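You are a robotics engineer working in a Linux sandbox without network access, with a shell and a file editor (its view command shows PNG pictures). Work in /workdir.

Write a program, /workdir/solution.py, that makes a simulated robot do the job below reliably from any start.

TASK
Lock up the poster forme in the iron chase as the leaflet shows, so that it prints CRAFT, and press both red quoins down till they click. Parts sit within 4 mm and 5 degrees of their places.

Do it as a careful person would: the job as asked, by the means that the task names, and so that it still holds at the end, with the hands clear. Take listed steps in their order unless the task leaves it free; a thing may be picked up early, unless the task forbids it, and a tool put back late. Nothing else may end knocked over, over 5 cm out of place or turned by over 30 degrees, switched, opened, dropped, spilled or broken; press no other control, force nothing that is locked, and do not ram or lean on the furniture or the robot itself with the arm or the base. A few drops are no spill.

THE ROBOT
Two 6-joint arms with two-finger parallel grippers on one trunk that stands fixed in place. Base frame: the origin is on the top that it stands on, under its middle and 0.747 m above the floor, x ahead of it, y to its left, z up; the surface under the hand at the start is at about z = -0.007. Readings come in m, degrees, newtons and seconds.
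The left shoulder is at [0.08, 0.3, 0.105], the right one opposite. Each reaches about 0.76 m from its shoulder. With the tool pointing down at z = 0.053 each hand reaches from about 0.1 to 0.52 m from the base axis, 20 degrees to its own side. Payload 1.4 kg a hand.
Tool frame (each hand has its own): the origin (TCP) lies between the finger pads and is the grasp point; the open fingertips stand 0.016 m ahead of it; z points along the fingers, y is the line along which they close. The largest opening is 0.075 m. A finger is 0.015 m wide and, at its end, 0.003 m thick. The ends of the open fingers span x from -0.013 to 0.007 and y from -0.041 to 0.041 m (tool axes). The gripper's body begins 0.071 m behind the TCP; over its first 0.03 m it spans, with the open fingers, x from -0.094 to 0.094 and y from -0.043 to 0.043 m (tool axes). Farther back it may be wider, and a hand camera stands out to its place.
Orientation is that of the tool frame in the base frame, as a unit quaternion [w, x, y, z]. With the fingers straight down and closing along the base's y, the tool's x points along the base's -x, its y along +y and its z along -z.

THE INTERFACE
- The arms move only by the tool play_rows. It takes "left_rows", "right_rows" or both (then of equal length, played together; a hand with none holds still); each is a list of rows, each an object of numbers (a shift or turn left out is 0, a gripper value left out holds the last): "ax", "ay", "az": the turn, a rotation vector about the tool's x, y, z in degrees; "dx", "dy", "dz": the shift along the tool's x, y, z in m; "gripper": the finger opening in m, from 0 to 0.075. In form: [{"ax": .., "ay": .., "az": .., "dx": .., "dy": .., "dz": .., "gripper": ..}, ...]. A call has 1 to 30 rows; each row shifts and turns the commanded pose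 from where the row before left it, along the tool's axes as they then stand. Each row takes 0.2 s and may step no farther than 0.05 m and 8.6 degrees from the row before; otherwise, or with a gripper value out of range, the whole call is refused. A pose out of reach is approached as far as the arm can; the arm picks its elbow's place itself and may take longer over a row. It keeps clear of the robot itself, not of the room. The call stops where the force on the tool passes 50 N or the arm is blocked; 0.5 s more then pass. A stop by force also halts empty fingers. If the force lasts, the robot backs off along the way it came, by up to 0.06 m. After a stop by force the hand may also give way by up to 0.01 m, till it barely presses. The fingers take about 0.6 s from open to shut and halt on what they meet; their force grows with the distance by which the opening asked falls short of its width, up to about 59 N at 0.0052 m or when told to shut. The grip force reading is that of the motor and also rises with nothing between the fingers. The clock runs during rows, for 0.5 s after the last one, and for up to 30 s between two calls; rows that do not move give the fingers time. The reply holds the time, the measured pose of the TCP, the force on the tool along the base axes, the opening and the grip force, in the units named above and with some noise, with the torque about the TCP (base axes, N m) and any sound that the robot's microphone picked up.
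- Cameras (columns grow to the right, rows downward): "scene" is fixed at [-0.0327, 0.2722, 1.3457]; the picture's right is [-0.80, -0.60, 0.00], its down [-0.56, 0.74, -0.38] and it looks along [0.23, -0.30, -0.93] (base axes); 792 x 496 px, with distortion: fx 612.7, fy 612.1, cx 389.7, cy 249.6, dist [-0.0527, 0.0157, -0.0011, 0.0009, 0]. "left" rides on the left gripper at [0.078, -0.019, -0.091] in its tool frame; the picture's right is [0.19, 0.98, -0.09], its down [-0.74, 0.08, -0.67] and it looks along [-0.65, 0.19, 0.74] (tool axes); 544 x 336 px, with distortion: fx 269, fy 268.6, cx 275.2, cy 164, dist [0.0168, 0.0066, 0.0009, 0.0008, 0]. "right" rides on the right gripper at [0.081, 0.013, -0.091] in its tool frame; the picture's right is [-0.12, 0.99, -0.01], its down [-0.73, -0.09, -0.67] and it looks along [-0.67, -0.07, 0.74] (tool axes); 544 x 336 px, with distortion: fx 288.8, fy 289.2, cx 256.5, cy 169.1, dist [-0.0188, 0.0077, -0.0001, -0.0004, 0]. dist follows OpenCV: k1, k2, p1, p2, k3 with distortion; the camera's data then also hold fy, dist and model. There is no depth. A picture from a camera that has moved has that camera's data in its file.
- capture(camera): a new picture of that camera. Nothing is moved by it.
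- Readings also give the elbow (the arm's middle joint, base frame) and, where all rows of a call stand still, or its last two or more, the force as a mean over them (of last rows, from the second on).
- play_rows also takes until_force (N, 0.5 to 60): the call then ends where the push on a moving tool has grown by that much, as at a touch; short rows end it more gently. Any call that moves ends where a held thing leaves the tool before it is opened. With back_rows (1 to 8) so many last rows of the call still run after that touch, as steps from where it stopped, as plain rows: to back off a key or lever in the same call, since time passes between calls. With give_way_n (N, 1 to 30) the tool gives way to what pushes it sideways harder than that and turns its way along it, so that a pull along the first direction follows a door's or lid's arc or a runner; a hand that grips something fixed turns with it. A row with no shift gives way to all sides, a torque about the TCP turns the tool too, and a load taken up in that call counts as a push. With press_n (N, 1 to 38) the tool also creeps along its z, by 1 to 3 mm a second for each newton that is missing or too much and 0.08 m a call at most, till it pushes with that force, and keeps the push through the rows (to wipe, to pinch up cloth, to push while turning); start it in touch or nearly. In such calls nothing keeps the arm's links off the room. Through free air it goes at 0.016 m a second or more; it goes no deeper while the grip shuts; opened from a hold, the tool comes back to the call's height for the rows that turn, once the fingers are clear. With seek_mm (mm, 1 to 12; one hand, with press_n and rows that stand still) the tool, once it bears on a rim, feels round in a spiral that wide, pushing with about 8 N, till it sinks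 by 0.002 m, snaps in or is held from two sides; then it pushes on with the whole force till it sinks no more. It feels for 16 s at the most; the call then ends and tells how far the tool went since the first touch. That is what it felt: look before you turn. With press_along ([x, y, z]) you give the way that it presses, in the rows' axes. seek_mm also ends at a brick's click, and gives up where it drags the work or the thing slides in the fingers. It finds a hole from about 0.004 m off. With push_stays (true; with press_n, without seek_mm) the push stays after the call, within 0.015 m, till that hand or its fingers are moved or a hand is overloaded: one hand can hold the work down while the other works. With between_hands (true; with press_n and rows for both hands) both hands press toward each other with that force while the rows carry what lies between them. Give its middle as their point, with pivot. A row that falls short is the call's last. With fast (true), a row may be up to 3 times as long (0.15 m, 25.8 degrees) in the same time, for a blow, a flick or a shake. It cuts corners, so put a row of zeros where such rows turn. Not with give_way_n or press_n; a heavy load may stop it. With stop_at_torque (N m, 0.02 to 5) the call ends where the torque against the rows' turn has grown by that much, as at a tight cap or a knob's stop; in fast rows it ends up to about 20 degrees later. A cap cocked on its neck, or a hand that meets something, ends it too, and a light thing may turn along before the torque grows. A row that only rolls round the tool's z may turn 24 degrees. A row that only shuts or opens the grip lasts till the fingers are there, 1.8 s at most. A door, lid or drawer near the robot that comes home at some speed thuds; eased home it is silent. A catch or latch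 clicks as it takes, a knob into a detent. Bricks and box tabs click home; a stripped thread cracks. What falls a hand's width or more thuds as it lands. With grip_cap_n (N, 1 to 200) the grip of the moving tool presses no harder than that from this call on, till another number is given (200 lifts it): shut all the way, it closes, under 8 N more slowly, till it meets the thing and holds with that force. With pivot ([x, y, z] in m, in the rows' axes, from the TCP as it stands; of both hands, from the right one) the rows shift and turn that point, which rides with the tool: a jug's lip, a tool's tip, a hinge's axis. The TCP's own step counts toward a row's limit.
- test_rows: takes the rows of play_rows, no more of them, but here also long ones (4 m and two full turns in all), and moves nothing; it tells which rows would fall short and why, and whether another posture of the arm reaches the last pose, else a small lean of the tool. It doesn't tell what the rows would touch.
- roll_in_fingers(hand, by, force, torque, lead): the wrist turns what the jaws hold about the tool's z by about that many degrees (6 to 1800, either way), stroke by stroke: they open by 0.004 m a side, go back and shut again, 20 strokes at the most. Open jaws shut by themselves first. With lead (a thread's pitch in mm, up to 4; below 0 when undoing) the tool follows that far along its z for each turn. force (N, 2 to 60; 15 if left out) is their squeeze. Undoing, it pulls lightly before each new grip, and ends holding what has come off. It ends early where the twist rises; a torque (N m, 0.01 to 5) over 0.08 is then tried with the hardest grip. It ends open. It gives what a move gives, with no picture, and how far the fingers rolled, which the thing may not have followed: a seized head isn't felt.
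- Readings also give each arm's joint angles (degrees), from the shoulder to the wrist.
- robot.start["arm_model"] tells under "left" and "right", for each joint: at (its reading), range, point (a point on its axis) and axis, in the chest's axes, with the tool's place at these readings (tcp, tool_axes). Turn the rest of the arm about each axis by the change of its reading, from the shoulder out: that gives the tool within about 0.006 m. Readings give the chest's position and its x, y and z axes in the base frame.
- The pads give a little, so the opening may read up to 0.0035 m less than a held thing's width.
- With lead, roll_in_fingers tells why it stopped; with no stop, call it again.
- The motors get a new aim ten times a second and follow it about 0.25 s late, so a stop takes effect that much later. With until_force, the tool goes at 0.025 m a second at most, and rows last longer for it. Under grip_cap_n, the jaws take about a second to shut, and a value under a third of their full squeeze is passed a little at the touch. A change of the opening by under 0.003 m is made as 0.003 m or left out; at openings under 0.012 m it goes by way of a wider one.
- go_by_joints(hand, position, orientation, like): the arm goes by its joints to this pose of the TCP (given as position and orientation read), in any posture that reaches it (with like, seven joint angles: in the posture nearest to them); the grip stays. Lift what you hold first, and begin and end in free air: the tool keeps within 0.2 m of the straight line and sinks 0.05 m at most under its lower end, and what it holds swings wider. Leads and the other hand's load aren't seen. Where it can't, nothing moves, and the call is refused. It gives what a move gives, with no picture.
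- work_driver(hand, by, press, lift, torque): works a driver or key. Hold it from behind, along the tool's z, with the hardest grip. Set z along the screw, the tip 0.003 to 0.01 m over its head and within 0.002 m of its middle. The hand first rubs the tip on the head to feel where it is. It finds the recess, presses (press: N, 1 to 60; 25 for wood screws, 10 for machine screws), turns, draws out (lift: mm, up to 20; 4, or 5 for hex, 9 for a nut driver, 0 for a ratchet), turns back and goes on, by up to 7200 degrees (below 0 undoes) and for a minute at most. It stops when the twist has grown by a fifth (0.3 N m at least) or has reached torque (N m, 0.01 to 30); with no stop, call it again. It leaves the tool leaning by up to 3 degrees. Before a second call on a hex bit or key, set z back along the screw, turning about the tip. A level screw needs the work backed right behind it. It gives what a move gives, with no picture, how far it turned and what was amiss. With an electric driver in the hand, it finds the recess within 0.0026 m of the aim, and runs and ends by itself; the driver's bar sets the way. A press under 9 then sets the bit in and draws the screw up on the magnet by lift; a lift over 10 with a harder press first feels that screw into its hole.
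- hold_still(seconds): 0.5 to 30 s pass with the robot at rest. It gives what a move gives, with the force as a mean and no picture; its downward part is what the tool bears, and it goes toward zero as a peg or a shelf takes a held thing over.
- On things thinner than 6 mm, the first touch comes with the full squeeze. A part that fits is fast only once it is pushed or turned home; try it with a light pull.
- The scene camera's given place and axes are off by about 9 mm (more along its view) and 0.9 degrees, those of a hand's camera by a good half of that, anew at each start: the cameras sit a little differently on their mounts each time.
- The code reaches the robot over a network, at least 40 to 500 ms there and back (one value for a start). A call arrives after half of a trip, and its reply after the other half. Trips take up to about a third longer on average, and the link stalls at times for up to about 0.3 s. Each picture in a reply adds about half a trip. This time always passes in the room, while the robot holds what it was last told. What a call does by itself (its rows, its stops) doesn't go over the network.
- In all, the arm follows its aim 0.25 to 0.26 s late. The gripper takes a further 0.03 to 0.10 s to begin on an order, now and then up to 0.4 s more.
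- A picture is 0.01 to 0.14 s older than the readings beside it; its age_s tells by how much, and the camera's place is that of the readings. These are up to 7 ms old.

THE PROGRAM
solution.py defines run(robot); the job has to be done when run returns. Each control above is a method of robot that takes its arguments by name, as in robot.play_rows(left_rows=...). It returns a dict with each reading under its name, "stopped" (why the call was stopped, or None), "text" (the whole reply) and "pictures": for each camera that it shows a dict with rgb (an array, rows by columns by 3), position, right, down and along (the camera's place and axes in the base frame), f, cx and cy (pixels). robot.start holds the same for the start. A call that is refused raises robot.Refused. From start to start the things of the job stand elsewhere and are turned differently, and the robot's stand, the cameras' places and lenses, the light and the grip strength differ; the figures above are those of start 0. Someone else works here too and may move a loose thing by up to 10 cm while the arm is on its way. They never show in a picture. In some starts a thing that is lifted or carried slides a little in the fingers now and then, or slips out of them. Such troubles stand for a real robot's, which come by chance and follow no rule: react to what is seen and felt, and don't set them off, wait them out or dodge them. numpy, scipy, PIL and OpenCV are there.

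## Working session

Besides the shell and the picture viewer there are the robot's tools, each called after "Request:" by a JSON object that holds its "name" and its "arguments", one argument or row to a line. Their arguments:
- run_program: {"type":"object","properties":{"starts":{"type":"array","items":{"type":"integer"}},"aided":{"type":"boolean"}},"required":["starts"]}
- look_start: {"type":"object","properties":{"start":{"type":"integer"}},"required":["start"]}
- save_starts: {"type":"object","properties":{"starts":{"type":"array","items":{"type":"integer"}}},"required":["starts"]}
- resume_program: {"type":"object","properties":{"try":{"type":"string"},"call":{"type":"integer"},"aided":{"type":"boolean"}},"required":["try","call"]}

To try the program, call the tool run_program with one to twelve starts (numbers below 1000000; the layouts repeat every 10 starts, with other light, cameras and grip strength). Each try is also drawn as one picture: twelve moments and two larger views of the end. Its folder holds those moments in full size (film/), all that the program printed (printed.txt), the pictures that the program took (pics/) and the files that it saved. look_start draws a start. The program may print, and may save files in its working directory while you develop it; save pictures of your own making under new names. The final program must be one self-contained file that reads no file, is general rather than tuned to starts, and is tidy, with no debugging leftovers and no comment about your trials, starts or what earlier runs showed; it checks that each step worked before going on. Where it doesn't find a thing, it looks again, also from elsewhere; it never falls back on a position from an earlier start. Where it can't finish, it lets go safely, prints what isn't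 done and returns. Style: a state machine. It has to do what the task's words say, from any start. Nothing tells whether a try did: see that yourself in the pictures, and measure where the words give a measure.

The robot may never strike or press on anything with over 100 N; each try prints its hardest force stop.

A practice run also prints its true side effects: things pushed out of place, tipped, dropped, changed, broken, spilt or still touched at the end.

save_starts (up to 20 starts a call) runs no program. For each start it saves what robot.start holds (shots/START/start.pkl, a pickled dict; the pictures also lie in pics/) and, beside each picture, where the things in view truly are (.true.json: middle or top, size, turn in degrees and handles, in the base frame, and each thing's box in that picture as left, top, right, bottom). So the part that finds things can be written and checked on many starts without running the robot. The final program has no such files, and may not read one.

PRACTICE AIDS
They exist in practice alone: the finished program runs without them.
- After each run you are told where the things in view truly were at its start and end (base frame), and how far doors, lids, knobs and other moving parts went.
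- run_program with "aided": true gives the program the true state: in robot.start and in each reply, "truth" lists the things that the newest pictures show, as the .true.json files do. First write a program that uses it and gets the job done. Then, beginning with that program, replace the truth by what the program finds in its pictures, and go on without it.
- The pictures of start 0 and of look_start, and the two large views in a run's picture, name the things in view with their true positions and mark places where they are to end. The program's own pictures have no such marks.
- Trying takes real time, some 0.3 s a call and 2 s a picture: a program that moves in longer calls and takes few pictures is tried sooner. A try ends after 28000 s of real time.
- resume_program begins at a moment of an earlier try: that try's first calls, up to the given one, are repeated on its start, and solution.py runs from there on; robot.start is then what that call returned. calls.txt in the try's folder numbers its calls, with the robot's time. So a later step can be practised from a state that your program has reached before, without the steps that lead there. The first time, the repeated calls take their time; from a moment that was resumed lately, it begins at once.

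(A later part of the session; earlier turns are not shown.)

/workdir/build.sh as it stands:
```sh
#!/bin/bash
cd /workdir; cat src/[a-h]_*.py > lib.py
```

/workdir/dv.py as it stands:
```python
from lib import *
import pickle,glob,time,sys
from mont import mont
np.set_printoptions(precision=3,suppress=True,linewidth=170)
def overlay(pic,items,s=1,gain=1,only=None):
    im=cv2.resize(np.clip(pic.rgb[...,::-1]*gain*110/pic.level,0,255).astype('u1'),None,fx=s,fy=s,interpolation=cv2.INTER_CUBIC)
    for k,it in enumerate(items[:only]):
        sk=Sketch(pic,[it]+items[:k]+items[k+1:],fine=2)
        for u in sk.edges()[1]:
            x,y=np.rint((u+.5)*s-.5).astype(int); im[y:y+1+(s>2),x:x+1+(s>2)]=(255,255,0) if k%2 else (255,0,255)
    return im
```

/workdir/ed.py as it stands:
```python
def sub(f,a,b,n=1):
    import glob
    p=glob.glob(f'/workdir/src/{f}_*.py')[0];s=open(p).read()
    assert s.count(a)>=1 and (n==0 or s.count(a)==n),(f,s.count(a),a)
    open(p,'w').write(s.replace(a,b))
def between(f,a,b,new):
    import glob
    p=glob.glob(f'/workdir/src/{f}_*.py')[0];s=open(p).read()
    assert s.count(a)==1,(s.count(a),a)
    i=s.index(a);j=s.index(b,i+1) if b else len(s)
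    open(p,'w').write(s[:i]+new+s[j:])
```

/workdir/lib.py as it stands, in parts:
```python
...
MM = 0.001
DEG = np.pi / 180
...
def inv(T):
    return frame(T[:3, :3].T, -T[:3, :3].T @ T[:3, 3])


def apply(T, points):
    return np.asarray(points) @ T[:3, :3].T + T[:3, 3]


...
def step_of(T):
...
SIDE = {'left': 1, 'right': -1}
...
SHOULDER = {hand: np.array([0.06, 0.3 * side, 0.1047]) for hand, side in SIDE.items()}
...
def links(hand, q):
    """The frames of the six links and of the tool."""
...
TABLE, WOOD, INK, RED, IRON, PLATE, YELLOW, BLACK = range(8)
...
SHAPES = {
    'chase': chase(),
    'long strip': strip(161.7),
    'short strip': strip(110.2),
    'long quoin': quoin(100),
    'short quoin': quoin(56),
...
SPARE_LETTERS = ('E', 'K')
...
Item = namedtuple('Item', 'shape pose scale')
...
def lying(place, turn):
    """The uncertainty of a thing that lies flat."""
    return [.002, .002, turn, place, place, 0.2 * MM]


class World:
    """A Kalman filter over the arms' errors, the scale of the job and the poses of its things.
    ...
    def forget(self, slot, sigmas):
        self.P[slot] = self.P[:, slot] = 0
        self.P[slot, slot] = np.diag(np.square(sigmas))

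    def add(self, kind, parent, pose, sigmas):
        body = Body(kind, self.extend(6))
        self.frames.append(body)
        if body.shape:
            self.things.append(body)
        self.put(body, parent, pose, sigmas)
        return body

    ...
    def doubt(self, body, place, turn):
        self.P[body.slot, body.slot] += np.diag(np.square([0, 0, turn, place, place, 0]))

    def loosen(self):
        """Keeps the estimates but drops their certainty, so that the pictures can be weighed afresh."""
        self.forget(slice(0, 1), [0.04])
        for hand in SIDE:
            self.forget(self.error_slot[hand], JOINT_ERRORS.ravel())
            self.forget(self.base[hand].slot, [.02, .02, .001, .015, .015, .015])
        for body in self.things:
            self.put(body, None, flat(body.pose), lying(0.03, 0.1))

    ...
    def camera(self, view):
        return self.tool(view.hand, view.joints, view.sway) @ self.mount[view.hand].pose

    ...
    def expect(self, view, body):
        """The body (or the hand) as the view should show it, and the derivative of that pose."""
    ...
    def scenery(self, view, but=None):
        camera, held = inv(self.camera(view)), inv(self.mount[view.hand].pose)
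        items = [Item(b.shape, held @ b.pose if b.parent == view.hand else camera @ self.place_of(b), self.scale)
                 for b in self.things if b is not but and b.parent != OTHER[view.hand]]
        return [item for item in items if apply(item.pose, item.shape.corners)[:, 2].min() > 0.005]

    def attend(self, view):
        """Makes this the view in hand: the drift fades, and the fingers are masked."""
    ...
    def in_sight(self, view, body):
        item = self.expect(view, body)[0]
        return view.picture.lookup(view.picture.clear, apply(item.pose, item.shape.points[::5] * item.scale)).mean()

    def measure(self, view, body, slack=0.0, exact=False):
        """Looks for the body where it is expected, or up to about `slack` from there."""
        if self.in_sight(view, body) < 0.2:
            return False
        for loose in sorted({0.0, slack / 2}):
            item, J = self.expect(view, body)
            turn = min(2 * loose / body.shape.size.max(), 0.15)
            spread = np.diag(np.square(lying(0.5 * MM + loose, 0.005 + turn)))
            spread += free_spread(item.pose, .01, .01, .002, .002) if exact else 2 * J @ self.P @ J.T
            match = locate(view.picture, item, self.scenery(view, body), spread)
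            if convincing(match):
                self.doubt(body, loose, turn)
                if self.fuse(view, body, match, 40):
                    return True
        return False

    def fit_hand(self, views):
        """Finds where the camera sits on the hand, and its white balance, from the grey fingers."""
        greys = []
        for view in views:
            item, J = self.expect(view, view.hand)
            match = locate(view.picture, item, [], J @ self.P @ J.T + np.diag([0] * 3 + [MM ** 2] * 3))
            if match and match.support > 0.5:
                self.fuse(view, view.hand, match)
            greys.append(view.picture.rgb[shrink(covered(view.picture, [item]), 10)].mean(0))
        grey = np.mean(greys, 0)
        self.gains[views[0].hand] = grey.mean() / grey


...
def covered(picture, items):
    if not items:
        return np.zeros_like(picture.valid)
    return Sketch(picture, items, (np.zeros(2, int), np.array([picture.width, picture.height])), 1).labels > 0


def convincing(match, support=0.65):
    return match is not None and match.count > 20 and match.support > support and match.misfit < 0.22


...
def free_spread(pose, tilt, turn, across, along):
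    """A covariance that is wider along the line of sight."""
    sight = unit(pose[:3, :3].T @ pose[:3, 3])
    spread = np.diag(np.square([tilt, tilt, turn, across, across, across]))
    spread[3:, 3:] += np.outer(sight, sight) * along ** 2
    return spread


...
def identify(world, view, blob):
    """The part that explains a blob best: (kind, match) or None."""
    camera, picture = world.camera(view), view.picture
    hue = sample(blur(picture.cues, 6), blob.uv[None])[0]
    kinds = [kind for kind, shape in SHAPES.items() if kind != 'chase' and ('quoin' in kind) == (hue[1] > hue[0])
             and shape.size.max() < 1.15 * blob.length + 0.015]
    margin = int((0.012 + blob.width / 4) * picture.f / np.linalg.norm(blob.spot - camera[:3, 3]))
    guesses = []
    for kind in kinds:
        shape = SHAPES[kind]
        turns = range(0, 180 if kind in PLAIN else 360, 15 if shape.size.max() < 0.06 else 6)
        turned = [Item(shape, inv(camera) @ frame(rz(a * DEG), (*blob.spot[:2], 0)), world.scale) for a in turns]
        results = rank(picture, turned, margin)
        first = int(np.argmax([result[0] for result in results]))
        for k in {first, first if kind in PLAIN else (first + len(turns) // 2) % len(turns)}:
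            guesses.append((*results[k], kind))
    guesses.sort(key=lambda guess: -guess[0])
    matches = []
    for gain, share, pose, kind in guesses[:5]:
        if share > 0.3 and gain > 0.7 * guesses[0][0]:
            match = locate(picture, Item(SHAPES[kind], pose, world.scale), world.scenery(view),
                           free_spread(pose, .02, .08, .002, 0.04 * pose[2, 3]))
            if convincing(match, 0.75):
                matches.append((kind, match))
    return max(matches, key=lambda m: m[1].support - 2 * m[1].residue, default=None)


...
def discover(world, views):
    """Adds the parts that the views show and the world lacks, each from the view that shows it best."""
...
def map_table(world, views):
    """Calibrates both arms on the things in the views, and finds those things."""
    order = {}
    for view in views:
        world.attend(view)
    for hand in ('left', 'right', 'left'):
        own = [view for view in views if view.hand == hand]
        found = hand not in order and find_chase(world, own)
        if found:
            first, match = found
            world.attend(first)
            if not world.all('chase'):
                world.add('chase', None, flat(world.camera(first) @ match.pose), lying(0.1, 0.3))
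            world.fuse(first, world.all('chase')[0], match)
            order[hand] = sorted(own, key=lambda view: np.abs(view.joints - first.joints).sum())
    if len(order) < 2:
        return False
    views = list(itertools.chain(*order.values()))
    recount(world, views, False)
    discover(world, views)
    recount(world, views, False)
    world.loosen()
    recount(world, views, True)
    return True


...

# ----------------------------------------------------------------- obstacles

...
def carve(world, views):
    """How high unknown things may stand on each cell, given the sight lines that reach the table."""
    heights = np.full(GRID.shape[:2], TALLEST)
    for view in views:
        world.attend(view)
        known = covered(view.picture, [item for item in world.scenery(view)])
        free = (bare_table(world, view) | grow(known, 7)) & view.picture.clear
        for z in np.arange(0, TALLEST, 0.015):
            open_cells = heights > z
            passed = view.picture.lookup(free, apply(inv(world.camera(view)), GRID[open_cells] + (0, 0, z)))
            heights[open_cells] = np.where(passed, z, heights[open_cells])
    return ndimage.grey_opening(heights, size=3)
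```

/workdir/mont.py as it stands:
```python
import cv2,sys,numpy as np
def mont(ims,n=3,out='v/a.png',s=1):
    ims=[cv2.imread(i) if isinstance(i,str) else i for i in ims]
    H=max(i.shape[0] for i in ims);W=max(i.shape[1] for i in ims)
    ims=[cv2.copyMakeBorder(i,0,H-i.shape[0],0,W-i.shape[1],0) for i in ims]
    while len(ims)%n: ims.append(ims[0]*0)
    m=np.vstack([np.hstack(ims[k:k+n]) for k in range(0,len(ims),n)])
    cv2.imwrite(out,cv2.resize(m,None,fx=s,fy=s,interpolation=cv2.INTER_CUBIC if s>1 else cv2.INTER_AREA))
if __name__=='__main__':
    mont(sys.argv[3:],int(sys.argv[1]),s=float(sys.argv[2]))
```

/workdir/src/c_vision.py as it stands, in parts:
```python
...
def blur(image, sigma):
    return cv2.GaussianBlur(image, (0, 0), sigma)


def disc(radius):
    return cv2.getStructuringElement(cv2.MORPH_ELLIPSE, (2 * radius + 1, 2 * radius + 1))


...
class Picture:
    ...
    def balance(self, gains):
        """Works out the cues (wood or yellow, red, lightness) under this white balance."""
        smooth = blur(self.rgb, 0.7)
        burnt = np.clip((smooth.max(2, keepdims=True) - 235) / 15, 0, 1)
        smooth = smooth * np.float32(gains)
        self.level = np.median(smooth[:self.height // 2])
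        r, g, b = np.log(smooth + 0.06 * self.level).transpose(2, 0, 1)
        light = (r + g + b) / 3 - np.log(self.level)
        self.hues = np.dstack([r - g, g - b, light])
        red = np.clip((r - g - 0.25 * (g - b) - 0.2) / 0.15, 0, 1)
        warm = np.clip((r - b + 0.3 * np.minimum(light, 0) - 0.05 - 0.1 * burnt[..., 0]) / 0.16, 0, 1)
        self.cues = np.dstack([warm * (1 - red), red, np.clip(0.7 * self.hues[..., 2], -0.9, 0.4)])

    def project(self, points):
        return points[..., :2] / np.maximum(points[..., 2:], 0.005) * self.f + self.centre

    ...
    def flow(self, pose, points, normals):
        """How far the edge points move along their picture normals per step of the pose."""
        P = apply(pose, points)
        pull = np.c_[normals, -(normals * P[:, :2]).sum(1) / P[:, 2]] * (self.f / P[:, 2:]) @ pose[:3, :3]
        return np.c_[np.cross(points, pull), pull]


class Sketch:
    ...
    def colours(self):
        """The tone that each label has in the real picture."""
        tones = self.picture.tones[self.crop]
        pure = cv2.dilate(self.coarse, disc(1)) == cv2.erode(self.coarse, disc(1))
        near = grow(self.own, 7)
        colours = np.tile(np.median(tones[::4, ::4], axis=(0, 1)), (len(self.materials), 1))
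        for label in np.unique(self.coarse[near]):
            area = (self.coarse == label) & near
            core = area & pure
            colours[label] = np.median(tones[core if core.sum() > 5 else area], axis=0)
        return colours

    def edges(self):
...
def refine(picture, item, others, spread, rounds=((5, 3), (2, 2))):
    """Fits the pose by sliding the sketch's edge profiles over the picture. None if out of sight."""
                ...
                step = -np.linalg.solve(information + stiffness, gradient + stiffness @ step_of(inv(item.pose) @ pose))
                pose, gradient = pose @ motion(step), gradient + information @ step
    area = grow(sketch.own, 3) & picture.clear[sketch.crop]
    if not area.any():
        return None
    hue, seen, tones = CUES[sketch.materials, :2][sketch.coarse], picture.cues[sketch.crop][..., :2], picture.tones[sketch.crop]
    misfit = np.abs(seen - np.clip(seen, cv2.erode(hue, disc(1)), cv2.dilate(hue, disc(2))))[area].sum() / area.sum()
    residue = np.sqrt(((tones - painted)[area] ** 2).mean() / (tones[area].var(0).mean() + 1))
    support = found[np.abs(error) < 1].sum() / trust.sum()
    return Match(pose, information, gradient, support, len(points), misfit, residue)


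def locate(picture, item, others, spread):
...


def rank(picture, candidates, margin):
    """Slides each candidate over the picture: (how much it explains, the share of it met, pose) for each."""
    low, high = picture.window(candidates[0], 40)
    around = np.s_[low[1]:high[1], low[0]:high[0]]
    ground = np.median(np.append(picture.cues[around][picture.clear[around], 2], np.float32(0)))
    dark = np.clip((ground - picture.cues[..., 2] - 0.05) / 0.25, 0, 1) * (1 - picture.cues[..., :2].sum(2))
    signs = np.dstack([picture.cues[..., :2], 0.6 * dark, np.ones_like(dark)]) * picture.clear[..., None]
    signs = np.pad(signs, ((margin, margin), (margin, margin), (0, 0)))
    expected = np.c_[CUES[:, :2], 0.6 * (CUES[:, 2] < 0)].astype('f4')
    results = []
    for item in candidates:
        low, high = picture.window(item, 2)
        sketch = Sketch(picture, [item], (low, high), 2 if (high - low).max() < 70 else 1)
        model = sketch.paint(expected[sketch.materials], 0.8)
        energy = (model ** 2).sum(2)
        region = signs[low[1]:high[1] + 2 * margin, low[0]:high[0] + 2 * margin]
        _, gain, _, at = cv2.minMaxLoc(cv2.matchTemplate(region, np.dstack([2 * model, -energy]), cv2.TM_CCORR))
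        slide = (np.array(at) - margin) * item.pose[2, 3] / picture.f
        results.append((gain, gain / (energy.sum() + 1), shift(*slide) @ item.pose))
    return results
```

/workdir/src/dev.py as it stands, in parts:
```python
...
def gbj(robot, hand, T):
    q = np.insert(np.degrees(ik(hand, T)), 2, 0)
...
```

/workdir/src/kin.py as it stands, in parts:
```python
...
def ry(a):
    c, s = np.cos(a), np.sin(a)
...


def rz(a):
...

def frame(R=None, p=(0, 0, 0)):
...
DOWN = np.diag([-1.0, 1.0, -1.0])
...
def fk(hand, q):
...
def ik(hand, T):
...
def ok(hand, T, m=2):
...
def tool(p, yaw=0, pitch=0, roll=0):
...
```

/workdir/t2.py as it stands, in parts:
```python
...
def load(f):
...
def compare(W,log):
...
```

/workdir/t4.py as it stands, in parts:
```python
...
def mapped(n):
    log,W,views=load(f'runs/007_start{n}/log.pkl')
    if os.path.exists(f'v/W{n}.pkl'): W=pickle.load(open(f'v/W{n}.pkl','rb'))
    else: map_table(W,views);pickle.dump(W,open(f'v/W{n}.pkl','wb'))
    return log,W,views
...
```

View /workdir/v/a.png

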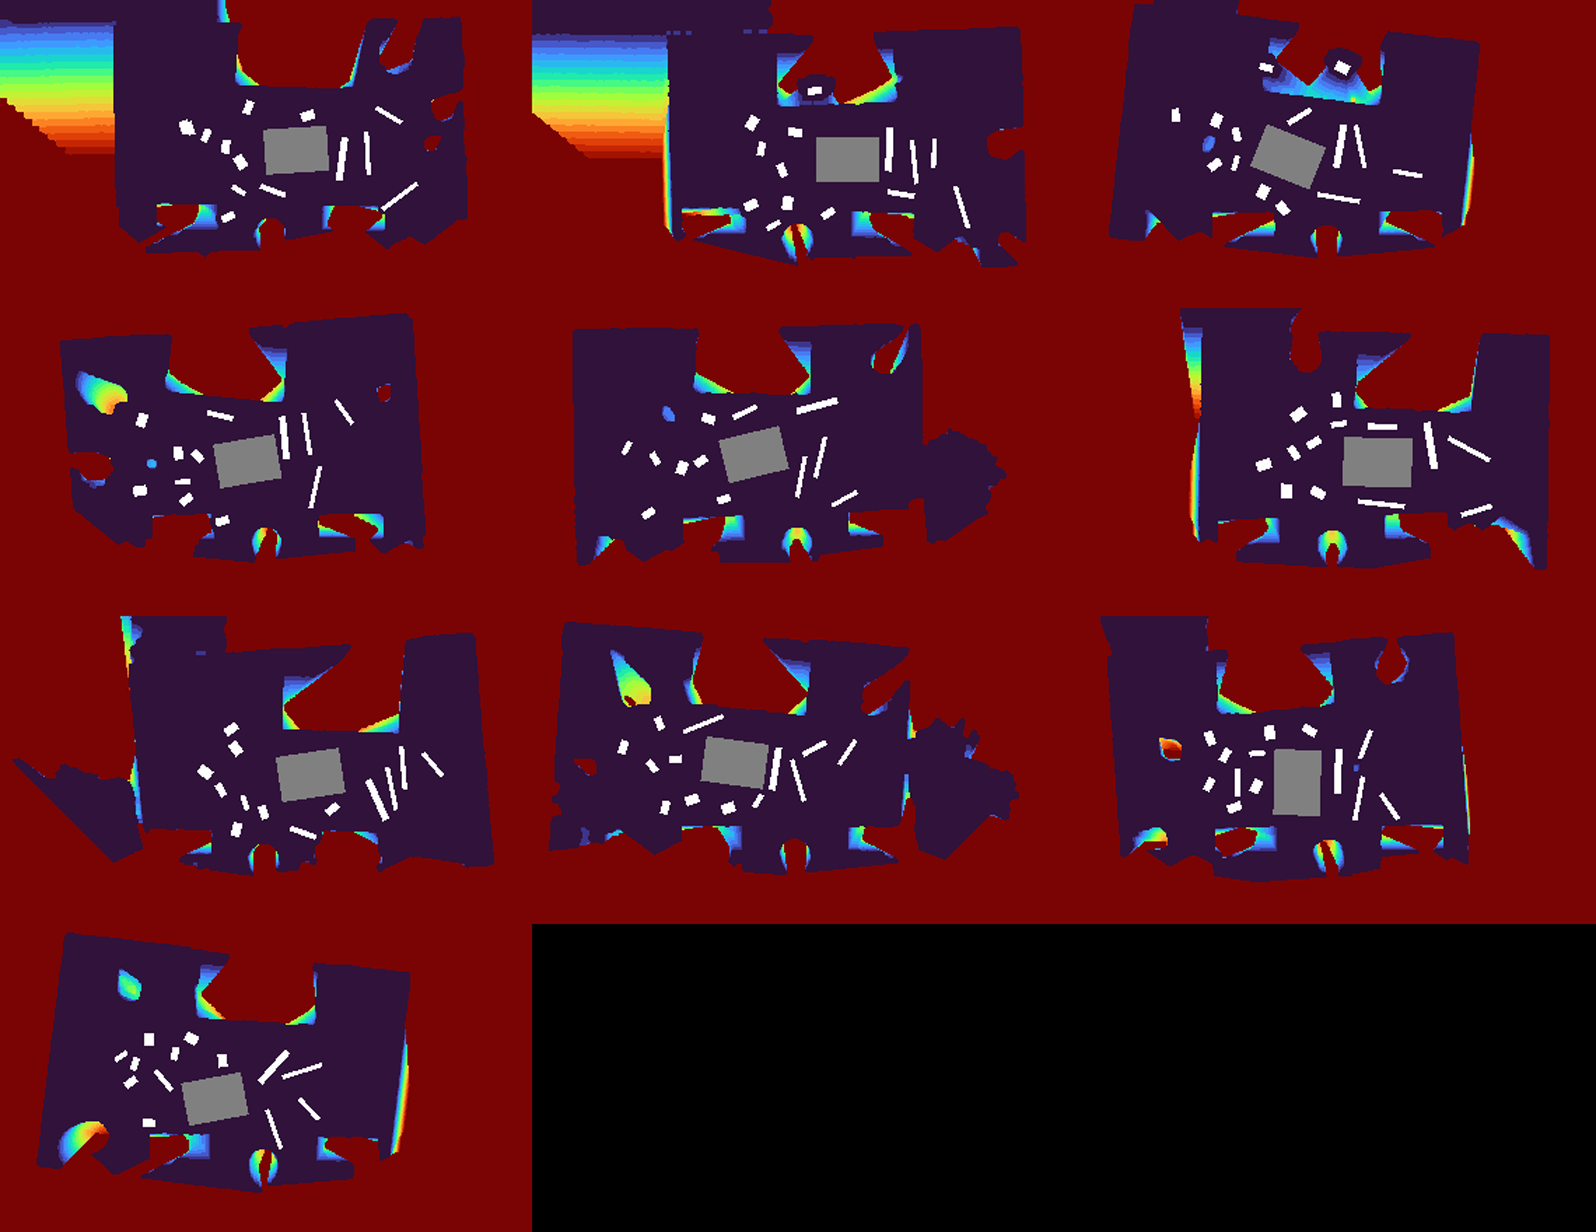

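```bash
cd /workdir && export OMP_NUM_THREADS=1 OPENBLAS_NUM_THREADS=1 && cat > t5.py <<'E'
from t2 import *
loc,ide=lib.locate,lib.identify
rec=[]
def locate2(p,it,o,s):
    m=loc(p,it,o,s);rec.append((it,m));return m
ims=[]
def identify2(W,v,b):
    rec.clear();r=ide(W,v,b)
    if r:
        nm={id(s):k for k,s in SHAPES.items()}
        print(len(ims),r[0],b.spot[:2].round(2),round(b.length*1000),b.whole*1,'|',*[f"{nm[id(it.shape)][:7]}:{m.support:.2f},{m.misfit:.2f},{m.residue:.2f}".replace('0.','.') for it,m in rec if m])
        a=cv2.getRectSubPix(overlay(v.picture,[Item(SHAPES[r[0]],r[1].pose,W.scale)],2),(180,180),tuple(b.uv*2));cv2.putText(a,f'{len(ims)} {r[0]}',(3,15),0,.5,(0,0,255));ims.append(a)
    return r
lib.locate=locate2;lib.identify=identify2
for n in sys.argv[1:]:
    log,W,views=load(f'runs/007_start{n}/log.pkl');map_table(W,views);compare(W,log)
mont(ims,10)
E
python3 t5.py 20 27 28
```

```text
0 short quoin [0.16 0.1 ] 59 1 | short q:1.00,.09,.28
1 long quoin [ 0.15 -0.03] 102 1 | long qu:1.00,.08,.39
2 arrow [ 0.27 -0.28] 163 1 | arrow:1.00,.01,.34 arrow:.83,.04,.58
3 E [0.36 0.21] 54 1 | E:.99,.03,.45 F:.86,.05,.71
4 long strip [ 0.13 -0.49] 162 1 | long st:1.00,.00,.29
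5 C [0.31 0.14] 52 1 | C:.97,.03,.42 C:.80,.07,.79
6 F [0.06 0.13] 55 1 | F:1.00,.02,.30 E:.82,.05,.74 T:.63,.12,.90
7 A [0.26 0.09] 52 1 | A:1.00,.03,.32 K:.66,.05,.72 R:.58,.06,.75
8 short strip [ 0.43 -0.45] 110 1 | short s:1.00,.00,.34
9 K [0.39 0.29] 53 1 | K:.98,.03,.33 R:.62,.08,.83 A:.65,.09,.72 A:.57,.09,.79 R:.60,.08,.92
10 long strip [ 0.29 -0.37] 158 1 | long st:1.00,.00,.22 short s:.92,.02,.37
11 T [0.45 0.06] 56 1 | T:1.00,.01,.29 T:.70,.05,.75 E:.54,.04,.85
12 R [ 0.43 -0.15] 51 1 | R:1.00,.05,.45 K:.82,.07,.64 R:.94,.07,.68 E:.76,.07,.88 C:.66,.08,.77
13 A [0.28 0.12] 138 1 | K:1.00,.01,.33 A:1.00,.01,.32 A:1.00,.01,.32 R:.95,.03,.29 K:.90,.01,.40
14 T [0.6  0.06] 86 1 | C:.67,.11,.75 F:.69,.13,.73 T:.75,.16,.74 E:.62,.14,.74 C:.73,.12,.75
15 E [0.38 0.24] 121 0 | E:.88,.04,.49 F:.77,.05,.55 C:.94,.08,.62 T:.77,.05,.69 E:.76,.05,.73
16 arrow [ 0.31 -0.31] 136 0 | short s:1.00,.00,.35 arrow:1.00,.00,.39 arrow:.98,.00,.39 long st:.96,.02,.54
s 0.958 sim scale 1.0060 rot 0.4 res 0.8 true s 0.965 missing [] ['WRONG E is wooden k letter tilt 0 ', 'WRONG arrow is wooden arrow block tilt 0 ']
17 T [0.17 0.47] 52 1 | T:.99,.02,.30 T:.64,.06,.76
18 short quoin [0.19 0.14] 58 1 | short q:1.00,.09,.37
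19 F [0.34 0.44] 51 1 | F:.98,.02,.42 E:.75,.05,.76
20 A [0.16 0.25] 51 1 | A:1.00,.03,.33 K:.66,.07,.78 R:.60,.08,.82 A:.53,.11,.93
21 E [0.31 0.52] 58 1 | E:.97,.03,.37 F:.74,.07,.78 T:.58,.16,.93 T:.47,.20,.99 C:.48,.12,1.03
22 long strip [ 0.26 -0.  ] 157 1 | long st:.99,.01,.22 short s:.94,.02,.32
23 arrow [0.3  0.08] 160 1 | arrow:1.00,.01,.28 arrow:.82,.03,.56
24 F [0.47 0.49] 67 1 | T:.63,.13,.60 T:.79,.13,.58 F:.84,.12,.54 F:.82,.14,.56 E:.79,.14,.54
25 short strip [ 0.36 -0.18] 106 1 | short s:.98,.11,.23
26 R [0.19 0.38] 55 1 | R:.98,.03,.48 K:.77,.06,.66 C:.73,.08,.80 A:.72,.06,.75 R:.79,.07,.77
27 long quoin [ 0.38 -0.06] 100 1 | long qu:1.00,.14,.45
28 long strip [0.47 0.34] 156 1 | long st:1.00,.00,.38 short s:.93,.01,.47
29 C [0.38 0.62] 54 0 | C:1.00,.01,.30 C:.80,.07,.75 T:.43,.07,.94 E:.60,.08,1.02
s 0.954 sim scale 1.0033 rot 0.6 res 0.7 true s 0.958 missing ['K'] ['WRONG F is wooden k letter tilt 90 ']
30 long quoin [0.26 0.33] 105 1 | long qu:1.00,.13,.40
31 R [0.24 0.26] 54 1 | R:.86,.04,.56 K:.68,.06,.73 A:.68,.07,.71 R:.52,.07,.85 C:.59,.12,.74
32 arrow [ 0.29 -0.03] 164 1 | arrow:1.00,.02,.40 arrow:.76,.04,.66
33 E [0.25 0.43] 51 1 | E:.99,.03,.37 F:.83,.06,.68
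34 short strip [ 0.17 -0.22] 110 1 | short s:1.00,.05,.29
35 short quoin [0.36 0.26] 62 1 | short q:1.00,.17,.46
36 long strip [ 0.2  -0.11] 161 1 | long st:1.00,.05,.31 short s:.91,.04,.46
37 F [0.35 0.37] 55 1 | F:.99,.02,.39 E:.85,.03,.68
38 C [0.42 0.43] 53 1 | T:.71,.10,.68 T:.76,.09,.60 F:.71,.13,.74 F:.77,.14,.66 C:.80,.09,.58
39 short strip [ 0.37 -0.13] 160 1 | short s:.90,.16,.44
40 A [0.44 0.21] 59 1 | A:1.00,.02,.39 R:.75,.03,.67 K:.72,.05,.67 R:.65,.08,.83 A:.51,.08,.90
41 C [0.17 0.35] 60 1 | C:.98,.03,.35 C:.86,.04,.60 T:.51,.13,.85 E:.66,.11,.91 T:.44,.15,.93
42 T [0.44 0.07] 55 1 | T:1.00,.02,.32 T:.80,.07,.72 E:.50,.07,.87
43 C [0.57 0.35] 85 1 | T:.49,.15,.85 T:.38,.16,.83 F:.71,.10,.76 C:.77,.09,.79 C:.74,.09,.78
44 long quoin [0.23 0.35] 169 0 | long qu:.98,.17,.45
s 0.994 sim scale 1.0088 rot -0.8 res 0.8 true s 1.005 missing ['long strip', 'K'] ['C?[0.41 0.43]', 'WRONG short strip is long furniture strip tilt 0 ']
```

View /workdir/v/a.png

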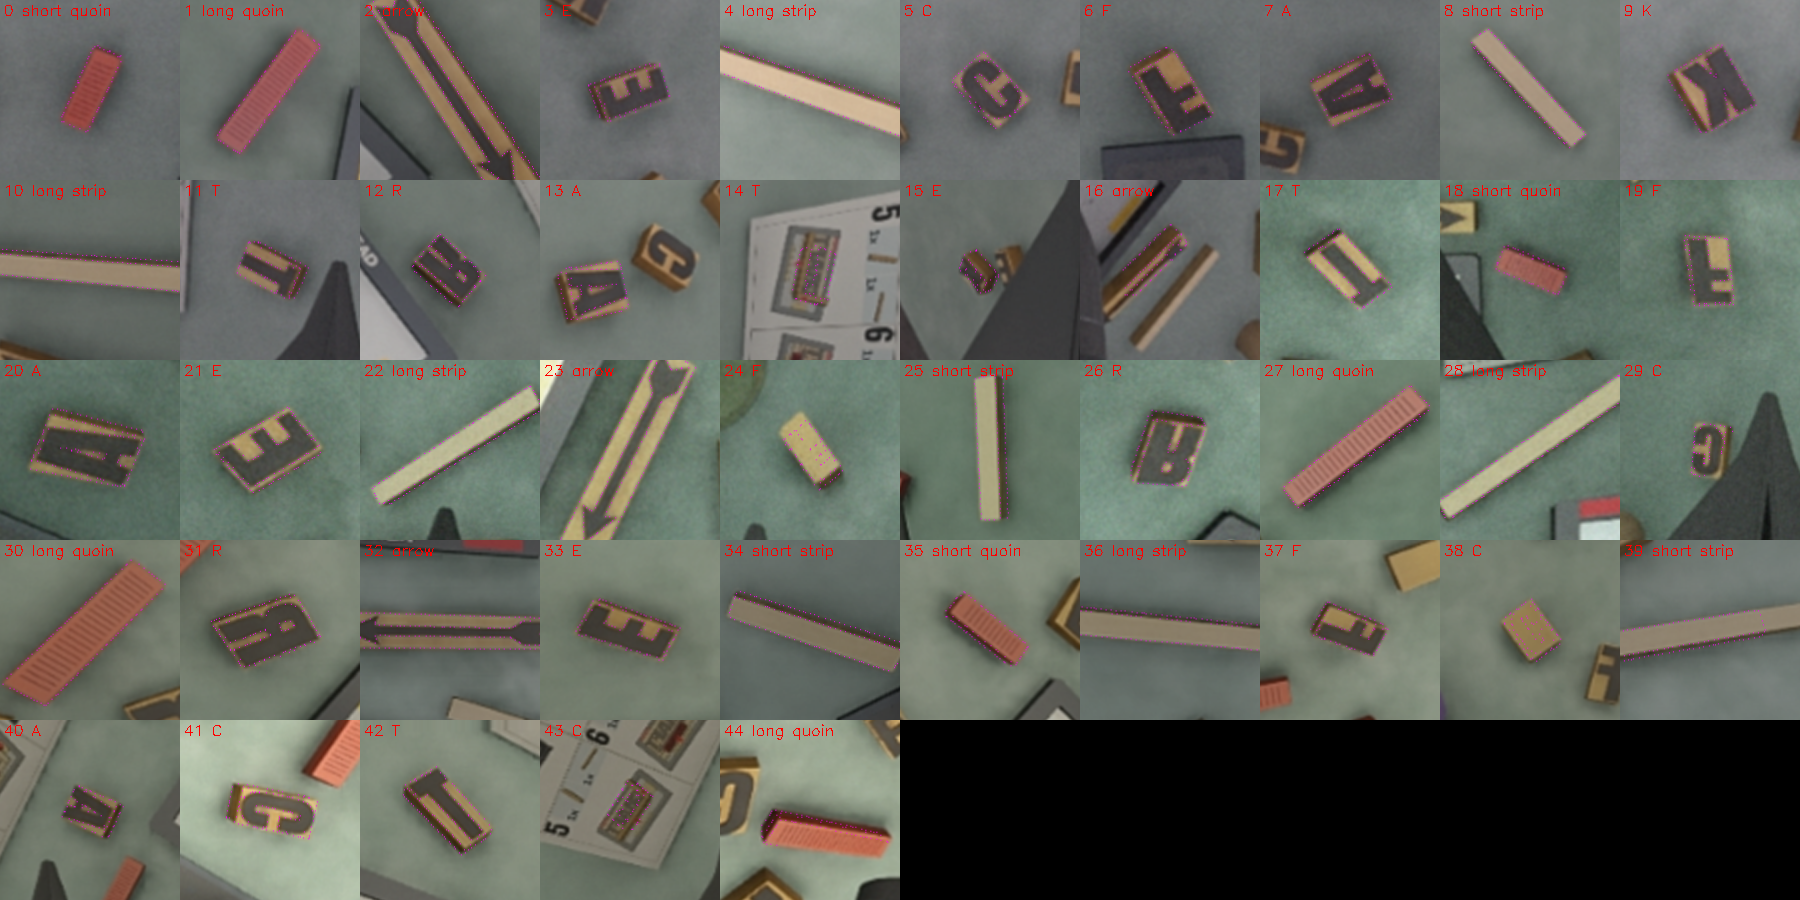

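```bash
cd /workdir && export OMP_NUM_THREADS=1 OPENBLAS_NUM_THREADS=1 && python3 - <<'E'
from ed import *
between('c','        red = np.clip((r - g','    def project','''        plain = np.float32((np.abs(light) < 0.45) & (r - b < 0.1))
        sums = blur(np.dstack([plain * (r - b), plain * light, plain])[::8, ::8], 5)
        usual = cv2.resize(sums[..., :2] / (sums[..., 2:] + 0.02), (self.width, self.height))
        light = light - usual[..., 1]
        red = np.clip((r - g - 0.25 * (g - b) - 0.18) / 0.15, 0, 1)
        warm = np.clip((r - b - usual[..., 0] + 0.3 * np.minimum(light, 0) - 0.09 - 0.1 * burnt[..., 0]) / 0.15, 0, 1)
        self.cues = np.dstack([warm * (1 - cv2.dilate(red, disc(2))), red, np.clip(0.7 * light, -0.9, 0.4)])

''')
sub('c',"""        return colours
""","""        own = self.subject.shape.materials
        if INK in own:
            wood = colours[1 + self.subject.shape.tint[1]]
            colours[1 + own.index(INK)] = np.minimum(colours[1 + own.index(INK)], wood * (0.8, 0.8, 0.6))
        return colours
""")
sub('c','def rank(picture, candidates, margin):','def rank(picture, candidates, margin, taken=None):')
sub('c',"    signs = np.pad(signs","    if taken is not None:\n        signs[taken, :3] = 0\n    signs = np.pad(signs")
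sub('d','    guesses = []\n    for kind in kinds','    guesses, taken = [], covered(picture, world.scenery(view))\n    for kind in kinds')
sub('d','rank(picture, turned, margin)','rank(picture, turned, margin, taken)')
between('d',"            match = locate(picture, Item(SHAPES[kind]","                matches.append((kind","""            item, spread = Item(SHAPES[kind], pose, world.scale), free_spread(pose, .02, .08, .002, 0.04 * pose[2, 3])
            match = locate(picture, item, world.scenery(view), spread)
            match = match and refine(picture, item._replace(pose=match.pose), world.scenery(view), spread, ((3, 2),))
            if convincing(match, 0.85) and match.residue < 0.6:
""")
E
./build.sh; (timeout 560 python3 t2.py 2 20 21 23 24 > v/o1.txt 2>&1 &  timeout 560 python3 t2.py 5 26 27 28 29 > v/o2.txt 2>&1; wait); cat v/o1.txt v/o2.txt
python3 - <<'E'
from dv import *
for q in ([-30,-35,100,74,90,0],[0,-15,110,74,70,105],[-95,-25,95,74,62,105],[-50,-5,80,74,62,105],[42,-25,100,74,70,105],[70,0,70,74,120,-105],[40,-35,105,74,112,-105],[-5,-5,80,74,118,-105]):
    L=links('left',np.radians(q));T=L[-1];c=apply(T,[.08,0,-.09]);d=T[:3,:3]@[-.66,0,.74]
    print(q,'tcp',T[:3,3].round(2),'r',np.hypot(*(T[:2,3]-(.06,.3))).round(2),'cam',c.round(2),'at',(c-d*c[2]/d[2]).round(2)[:2])
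for n in (20,21,2,23,24,5,26,27,28,29):
    W=pickle.load(open(f'v/W{n}.pkl','rb'))
    print(n,*[f"{(W.errors[h][0]/DEG).round(1)} {((W.base[h].pose[:3,3]-SHOULDER[h])*1000).round()} {(step_of(W.base[h].pose)[:2]/DEG).round(1)}" for h in SIDE])
E
```

```text
start2/l True 29 s 0.964 sim scale 1.0041 rot -1.4 res 0.6 true s 0.970 missing ['E'] []
start20/ True 30 s 0.958 sim scale 1.0063 rot -2.2 res 0.7 true s 0.965 missing [] []
start21/ True 29 s 0.976 sim scale 0.9932 rot 0.9 res 7.6 true s 0.970 missing ['arrow'] []
start23/ True 35 s 0.943 sim scale 1.0068 rot -0.6 res 0.9 true s 0.953 missing ['E'] []
start24/ True 27 s 0.938 sim scale 1.0070 rot -2.3 res 0.8 true s 0.946 missing ['K'] []
start26/ True 24 s 0.966 sim scale 1.0127 rot 0.3 res 1.0 true s 0.980 missing [] []
start27/ True 27 s 0.953 sim scale 1.0040 rot -0.2 res 0.8 true s 0.958 missing ['K'] []
start28/ True 27 s 0.996 sim scale 1.0074 rot -0.3 res 0.7 true s 1.005 missing ['K'] []
start29/ True 31 s 0.920 sim scale 1.0041 rot 0.7 res 0.8 true s 0.928 missing [] []
start5/l True 23 s 1.039 sim scale 1.0061 rot -1.6 res 0.9 true s 1.047 missing [] []
[-30, -35, 100, 74, 90, 0] tcp [0.22 0.39 0.27] r 0.19 cam [0.12 0.34 0.28] at [2.05 1.45]
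[0, -15, 110, 74, 70, 105] tcp [0.31 0.2  0.19] r 0.27 cam [0.31 0.16 0.3 ] at [0.31 0.27]
[-95, -25, 95, 74, 62, 105] tcp [0.15 0.55 0.33] r 0.27 cam [0.18 0.51 0.43] at [0.06 0.71]
[-50, -5, 80, 74, 62, 105] tcp [0.36 0.48 0.32] r 0.35 cam [0.35 0.43 0.43] at [0.38 0.62]
[42, -25, 100, 74, 70, 105] tcp [0.18 0.06 0.29] r 0.27 cam [0.12 0.06 0.39] at [0.34 0.07]
[70, 0, 70, 74, 120, -105] tcp [0.29 0.01 0.36] r 0.37 cam [0.3  0.06 0.46] at [ 0.28 -0.18]
[40, -35, 105, 74, 112, -105] tcp [0.29 0.24 0.3 ] r 0.24 cam [0.27 0.3  0.4 ] at [0.33 0.07]
[-5, -5, 80, 74, 118, -105] tcp [0.38 0.44 0.32] r 0.35 cam [0.34 0.47 0.43] at [0.51 0.38]
20 [-1.6 -0.1 -0.9  8.   2.   1.5] [ 10. -16.  -2.] [ 0.9 -0.6] [ 2.6 -0.7  0.1 -2.3  1.1 -1.2] [-6. -7.  7.] [-0.  -0.4]
21 [ 1.1  1.  -1.6  2.4 -0.4 -0.1] [  4. -11.  13.] [ 1.1 -0.1] [-0.7 -0.3 -1.1  5.   0.8 -0.2] [  4. -14.   8.] [-0.2 -0.1]
2 [-1.4 -0.1  0.   4.3  0.4 -0.2] [-1. -0.  1.] [ 0.  -0.8] [ 1.9  0.5 -1.7  1.4  0.4  5. ] [-5.  1.  1.] [ 0.3 -0.3]
23 [-0.6 -0.2 -0.8  3.   0.3 -0.3] [ 2. -6.  2.] [ 0.1 -0.9] [ 1.3 -1.5  3.3 -4.1  1.   0.2] [-14.  -0.  20.] [-0.9 -0.6]
24 [-2.4 -0.3 -0.5  0.5 -0.8 -3.1] [-4.  4.  2.] [ 0.2 -0.7] [ 2.4 -1.5  1.4 -4.   1.1  1.2] [ 9.  9. 12.] [-0.4  0.2]
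5 [-1.9 -0.2 -0.3  0.6 -3.3  1.4] [-15.  -4.   5.] [ 0.4 -0.9] [ 1.2 -0.7  1.6 -1.  -2.4  4.5] [  0. -13.  10.] [-0.4 -0.5]
26 [ 1.2  0.7 -1.6  3.8  2.6 -5. ] [-12.  -7.  -4.] [-0.  -1.4] [-1.1 -0.8  1.9 -3.4 -1.1  1.8] [-35.   7.  11.] [-0.3 -1.4]
27 [0.6 0.6 0.7 0.4 2.4 2.6] [-3. -0.  6.] [-0.1 -1.6] [ 1.6  0.4 -3.6  6.5  1.5  0.7] [12.  2. -8.] [-0.9 -0.1]
28 [ 0.2 -0.4 -0.7 -1.2  1.   2. ] [-17.   1.   2.] [-0.1 -0.5] [ 0.9 -0.  -1.2  3.1  1.4  0.3] [7. 5. 1.] [-0.8 -0.7]
29 [ 0.9 -0.   0.6  5.   1.3 -0.5] [8. 2. 2.] [-0.1 -0.5] [-0.2 -0.3 -0.9  2.8  1.1  3.8] [-9.  7.  2.] [-0.2  0.1]
```

```bash
cd /workdir && export OMP_NUM_THREADS=1 OPENBLAS_NUM_THREADS=1 && cat > t6.py <<'E'
from t2 import *
fu=World.fuse;loc=lib.locate;rc=lib.recount
def fuse(self,v,b,m,limit=np.inf):
    it,J=self.expect(v,b);S=J@self.P@J.T
    pull=-np.linalg.solve(np.eye(6)+m.information@S,m.information@step_of(inv(m.pose)@it.pose)+m.gradient)
    if not isinstance(b,str): print(f"{[k for k,x in enumerate(views) if x is v][0]}:{b.kind[:1]+b.kind[-2:-1]} {m.support:.2f} x{pull@S@pull:.0f}".replace('0.','.'),end=', ')
    return fu(self,v,b,m,limit)
def recount(*a): print('\nRECOUNT');rc(*a);print('\nend')
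World.fuse=fuse;lib.recount=recount
log,W,views=load(f'runs/007_start{sys.argv[1]}/log.pkl');map_table(W,views);compare(W,log)
E
python3 t6.py 21
```

```text
4:cs .95 x1, 12:cs .96 x2, 
RECOUNT
4:cs .96 x1, 3:cs .97 x1, 2:cs .90 x1, 5:cs .92 x2, 12:cs .96 x1, 13:cs .72 x3, 11:cs .95 x1, 10:cs 1.00 x1, 16:cs .97 x5, 14:cs .98 x2, 15:cs .93 x2, 17:cs .99 x4, 
end
13:F 1.00 x0, 13:A 1.00 x0, 16:si 1.00 x1, 16:li 1.00 x0, 4:si 1.00 x1, 13:T .98 x0, 12:C .96 x0, 4:R .91 x2, 17:li .98 x1, 10:ao 1.00 x0, 5:li 1.00 x0, 
RECOUNT
4:cs .95 x0, 4:F .99 x0, 4:A .99 x2, 4:si 1.00 x0, 4:T .99 x0, 4:C .98 x0, 4:R .91 x0, 3:cs .97 x0, 3:F 1.00 x4, 3:A 1.00 x1, 3:si 1.00 x0, 3:T .99 x0, 3:C .99 x0, 3:R .95 x0, 2:cs .83 x1, 2:T .98 x4, 2:C 1.00 x0, 2:R .91 x1, 6:cs .66 x0, 6:si .97 x3, 6:T .99 x3, 6:R .86 x8, 5:cs .92 x0, 5:A 1.00 x3, 5:si 1.00 x4, 5:li 1.00 x1, 5:si 1.00 x3, 5:T .99 x3, 5:C .93 x1, 5:R .97 x3, 5:ao .93 x0, 5:li 1.00 x0, 12:cs .96 x0, 12:F 1.00 x1, 12:A 1.00 x4, 12:T 1.00 x1, 12:C .96 x1, 13:cs .73 x1, 13:F 1.00 x4, 13:A 1.00 x0, 13:T .98 x0, 13:C .99 x1, 13:li .99 x2, 11:cs .94 x1, 11:T .99 x1, 10:cs .99 x1, 10:si 1.00 x1, 10:li 1.00 x1, 10:li 1.00 x1, 10:ao 1.00 x2, 9:si 1.00 x1, 9:li 1.00 x4, 9:li 1.00 x0, 16:cs .99 x1, 16:si 1.00 x0, 16:li 1.00 x0, 16:ao 1.00 x0, 14:cs .97 x1, 14:F 1.00 x1, 14:A 1.00 x0, 14:T 1.00 x0, 14:C .92 x0, 15:cs .93 x2, 15:F 1.00 x1, 15:C 1.00 x2, 15:ao 1.00 x0, 17:cs .99 x1, 17:li 1.00 x2, 17:li 1.00 x1, 17:li 1.00 x15, 
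end

RECOUNT
4:cs .95 x0, 4:F .99 x0, 4:A .99 x1, 4:si 1.00 x1, 4:T .99 x0, 4:C .98 x1, 4:R .88 x1, 3:cs .98 x0, 3:F 1.00 x1, 3:A 1.00 x1, 3:si 1.00 x1, 3:T 1.00 x1, 3:C .99 x0, 3:R .94 x1, 2:cs .95 x1, 2:T .95 x2, 2:C 1.00 x1, 2:R .87 x3, 6:cs .68 x0, 6:si .91 x0, 6:T .99 x20, 6:R .83 x14, 5:cs .94 x1, 5:A 1.00 x2, 5:si .98 x19, 5:li .86 x0, 5:si 1.00 x3, 5:T 1.00 x2, 5:C .97 x1, 5:R .96 x6, 5:li .83 x0, 12:F .99 x1, 12:A 1.00 x1, 12:T 1.00 x1, 12:C .97 x0, 13:cs .73 x1, 13:F 1.00 x3, 13:A 1.00 x1, 13:T .98 x1, 13:C .98 x2, 13:li .76 x0, 11:cs .97 x1, 11:T .99 x0, 10:cs .96 x1, 10:si 1.00 x50, 10:li .86 x38, 10:li 1.00 x28, 9:si 1.00 x2, 9:li .88 x9, 9:li 1.00 x3, 16:cs .98 x2, 16:si 1.00 x4, 16:li .91 x0, 14:cs .98 x1, 14:F 1.00 x1, 14:A 1.00 x3, 14:T 1.00 x0, 14:C .94 x0, 15:cs .93 x1, 15:F 1.00 x0, 15:C 1.00 x3, 17:cs .97 x2, 17:li 1.00 x3, 17:li .97 x12, 
end
s 0.976 sim scale 0.9932 rot 0.9 res 7.6 true s 0.970 missing ['arrow'] []
```

```bash
cd /workdir && export OMP_NUM_THREADS=1 OPENBLAS_NUM_THREADS=1 && python3 - <<'E'
from ed import *
sub('c',"""    support = found[np.abs(error) < 1].sum() / trust.sum()
""","""    met, facing = found * (np.abs(error) < 1), (flow[:, 3:5] * pose[2, 3] / picture.f) ** 2
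    support = min(met.sum() / trust.sum(), 0.2 + ((met @ facing + 1) / (trust @ facing + 1)).min())
""")
between('d','    def measure(','    def fit_hand','''    def measure(self, view, body, slack=0.0):
        """Looks for the body where it is expected, or up to about `slack` from there: the match or None."""
        if self.in_sight(view, body) < 0.2:
            return None
        for loose in sorted({0.0, slack / 2}):
            item, J = self.expect(view, body)
            turn = min(2 * loose / body.shape.size.max(), 0.15)
            spread = 2 * J @ self.P @ J.T + np.diag(np.square(lying(0.5 * MM + loose, 0.005 + turn)))
            match = locate(view.picture, item, self.scenery(view, body), spread)
            if convincing(match):
                self.doubt(body, loose, turn)
                if self.fuse(view, body, match, 30):
                    return match
        return None

''')
between('d',"    recount(world, views, False)\n    discover",'# ----------------------------------------------------------------- obstacles','''    recount(world, views)
    discover(world, views)
    sightings = recount(world, views)
    world.loosen()
    for view, matches in zip(views, sightings):
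        world.attend(view)
        for body in world.things:
            if matches.get(body):
                world.fuse(view, body, matches[body], 30)
    return True


def recount(world, views):
    """Measures every thing in every view, and strikes those that the views don't bear out."""
    votes, sightings = {body: 0 for body in world.things if body.kind not in SPARE_LETTERS}, []
    for view in views:
        world.attend(view)
        sightings.append({body: world.measure(view, body) for body in votes
                          if world.in_sight(view, body) > (0.2 if body.kind == 'chase' else 0.7)})
        for body, match in sightings[-1].items():
            votes[body] += (1 if match else -0.7) / np.linalg.norm(world.camera(view)[:3, 3] - body.pose[:3, 3]) ** 3
    world.things = [body for body in world.things if votes.get(body, 1) > 0 or body.kind == 'chase']
    return sightings


''')
sub('d',"known = covered(view.picture, [item for item in world.scenery(view)])","known = covered(view.picture, world.scenery(view))")
sub('d',"""        self.forget(slice(0, 1), [0.04])
""","""        self.forget(slice(0, 1), [0.04])
""")
E
./build.sh; (timeout 560 python3 t2.py 2 20 21 23 24 > v/o1.txt 2>&1 &  timeout 560 python3 t2.py 5 26 27 28 29 > v/o2.txt 2>&1; wait); cat v/o1.txt v/o2.txt
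cat src/kin.py src/dev.py > solution.py; cat >> solution.py <<'E'
def rows(A,Ts):
    o=[]
    for T in Ts:
        D=inv(A)@T;v=np.degrees(Rot.from_matrix(D[:3,:3]).as_rotvec());A=T
        o.append(dict(zip(('ax','ay','az','dx','dy','dz'),map(float,[*v,*D[:3,3]]))))
    return o
def run(robot):
    h='left';A=tool((.32,.3,.08));gbj(robot,h,A);seen=set()
    def test(x,y,yaw,pitch):
        az=np.degrees(np.arctan2(y-.3,x-.06))
        R=rz(np.radians(az))@ry(-np.radians(pitch))@rz(np.radians(yaw))@DOWN
        T=frame(R,(x,y,.015))
        if not ok(h,T): return '-'
        q0,q1=ik(h,A),ik(h,frame(R,(x,y,.06)))
        r=robot.test_rows(left_rows=rows(A,[fk(h,q0+(q1-q0)*t) for t in np.linspace(.1,1,10)]+[T]))
        if 'every row is in reach' in r: return 'o'
        import re
        k=re.sub(r'[-\d.]+','',r['text'])
        if k not in seen and len(seen)<4: seen.add(k);print(r['text'])
        return 'X'
    for (x,y) in ((.14,.3),(.157,.3),(.175,.3),(.2,.3),(.23,.3),(.26,.3),(.058,.151),(.046,.089),(.094,.105),(.127,.036)):
        print(x,y,*[''.join(test(x,y,yaw,p) for yaw in range(-110,111,22)) for p in (0,-15,-30)])
E
```

```text
start2/l True 30 s 0.932 sim scale 1.0031 rot -1.1 res 1.1 true s 0.970 missing ['E'] []
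start20/ True 30 s 0.946 sim scale 1.0058 rot -1.7 res 0.8 true s 0.965 missing [] []
start21/ True 29 s 0.961 sim scale 0.9982 rot 1.1 res 1.1 true s 0.970 missing [] []
start23/ True 36 s 0.917 sim scale 1.0045 rot 0.1 res 0.9 true s 0.953 missing ['E'] []
start24/ True 26 s 0.899 sim scale 1.0097 rot -1.8 res 1.8 true s 0.946 missing ['K'] []
start26/ True 26 s 0.966 sim scale 1.0020 rot -1.5 res 0.6 true s 0.980 missing [] ['chase?[ 0.26 -0.17]', 'R?[0.06 0.09]', 'T?[ 0.12 -0.  ]', 'short quoin?[0.16 0.06]', 'A?[0.26 0.21]', 'long quoin?[ 0.05 -0.15]', 'WRONG C is wooden k letter tilt 0 ']
start27/ True 28 s 0.956 sim scale 1.0068 rot -0.3 res 0.7 true s 0.958 missing ['K'] []
start28/ True 27 s 0.989 sim scale 1.0060 rot -0.5 res 0.8 true s 1.005 missing ['K'] []
start29/ True 31 s 0.899 sim scale 1.0059 rot 0.7 res 1.0 true s 0.928 missing [] []
start5/l True 22 s 0.997 sim scale 1.0117 rot -1.3 res 1.2 true s 1.047 missing [] []
```

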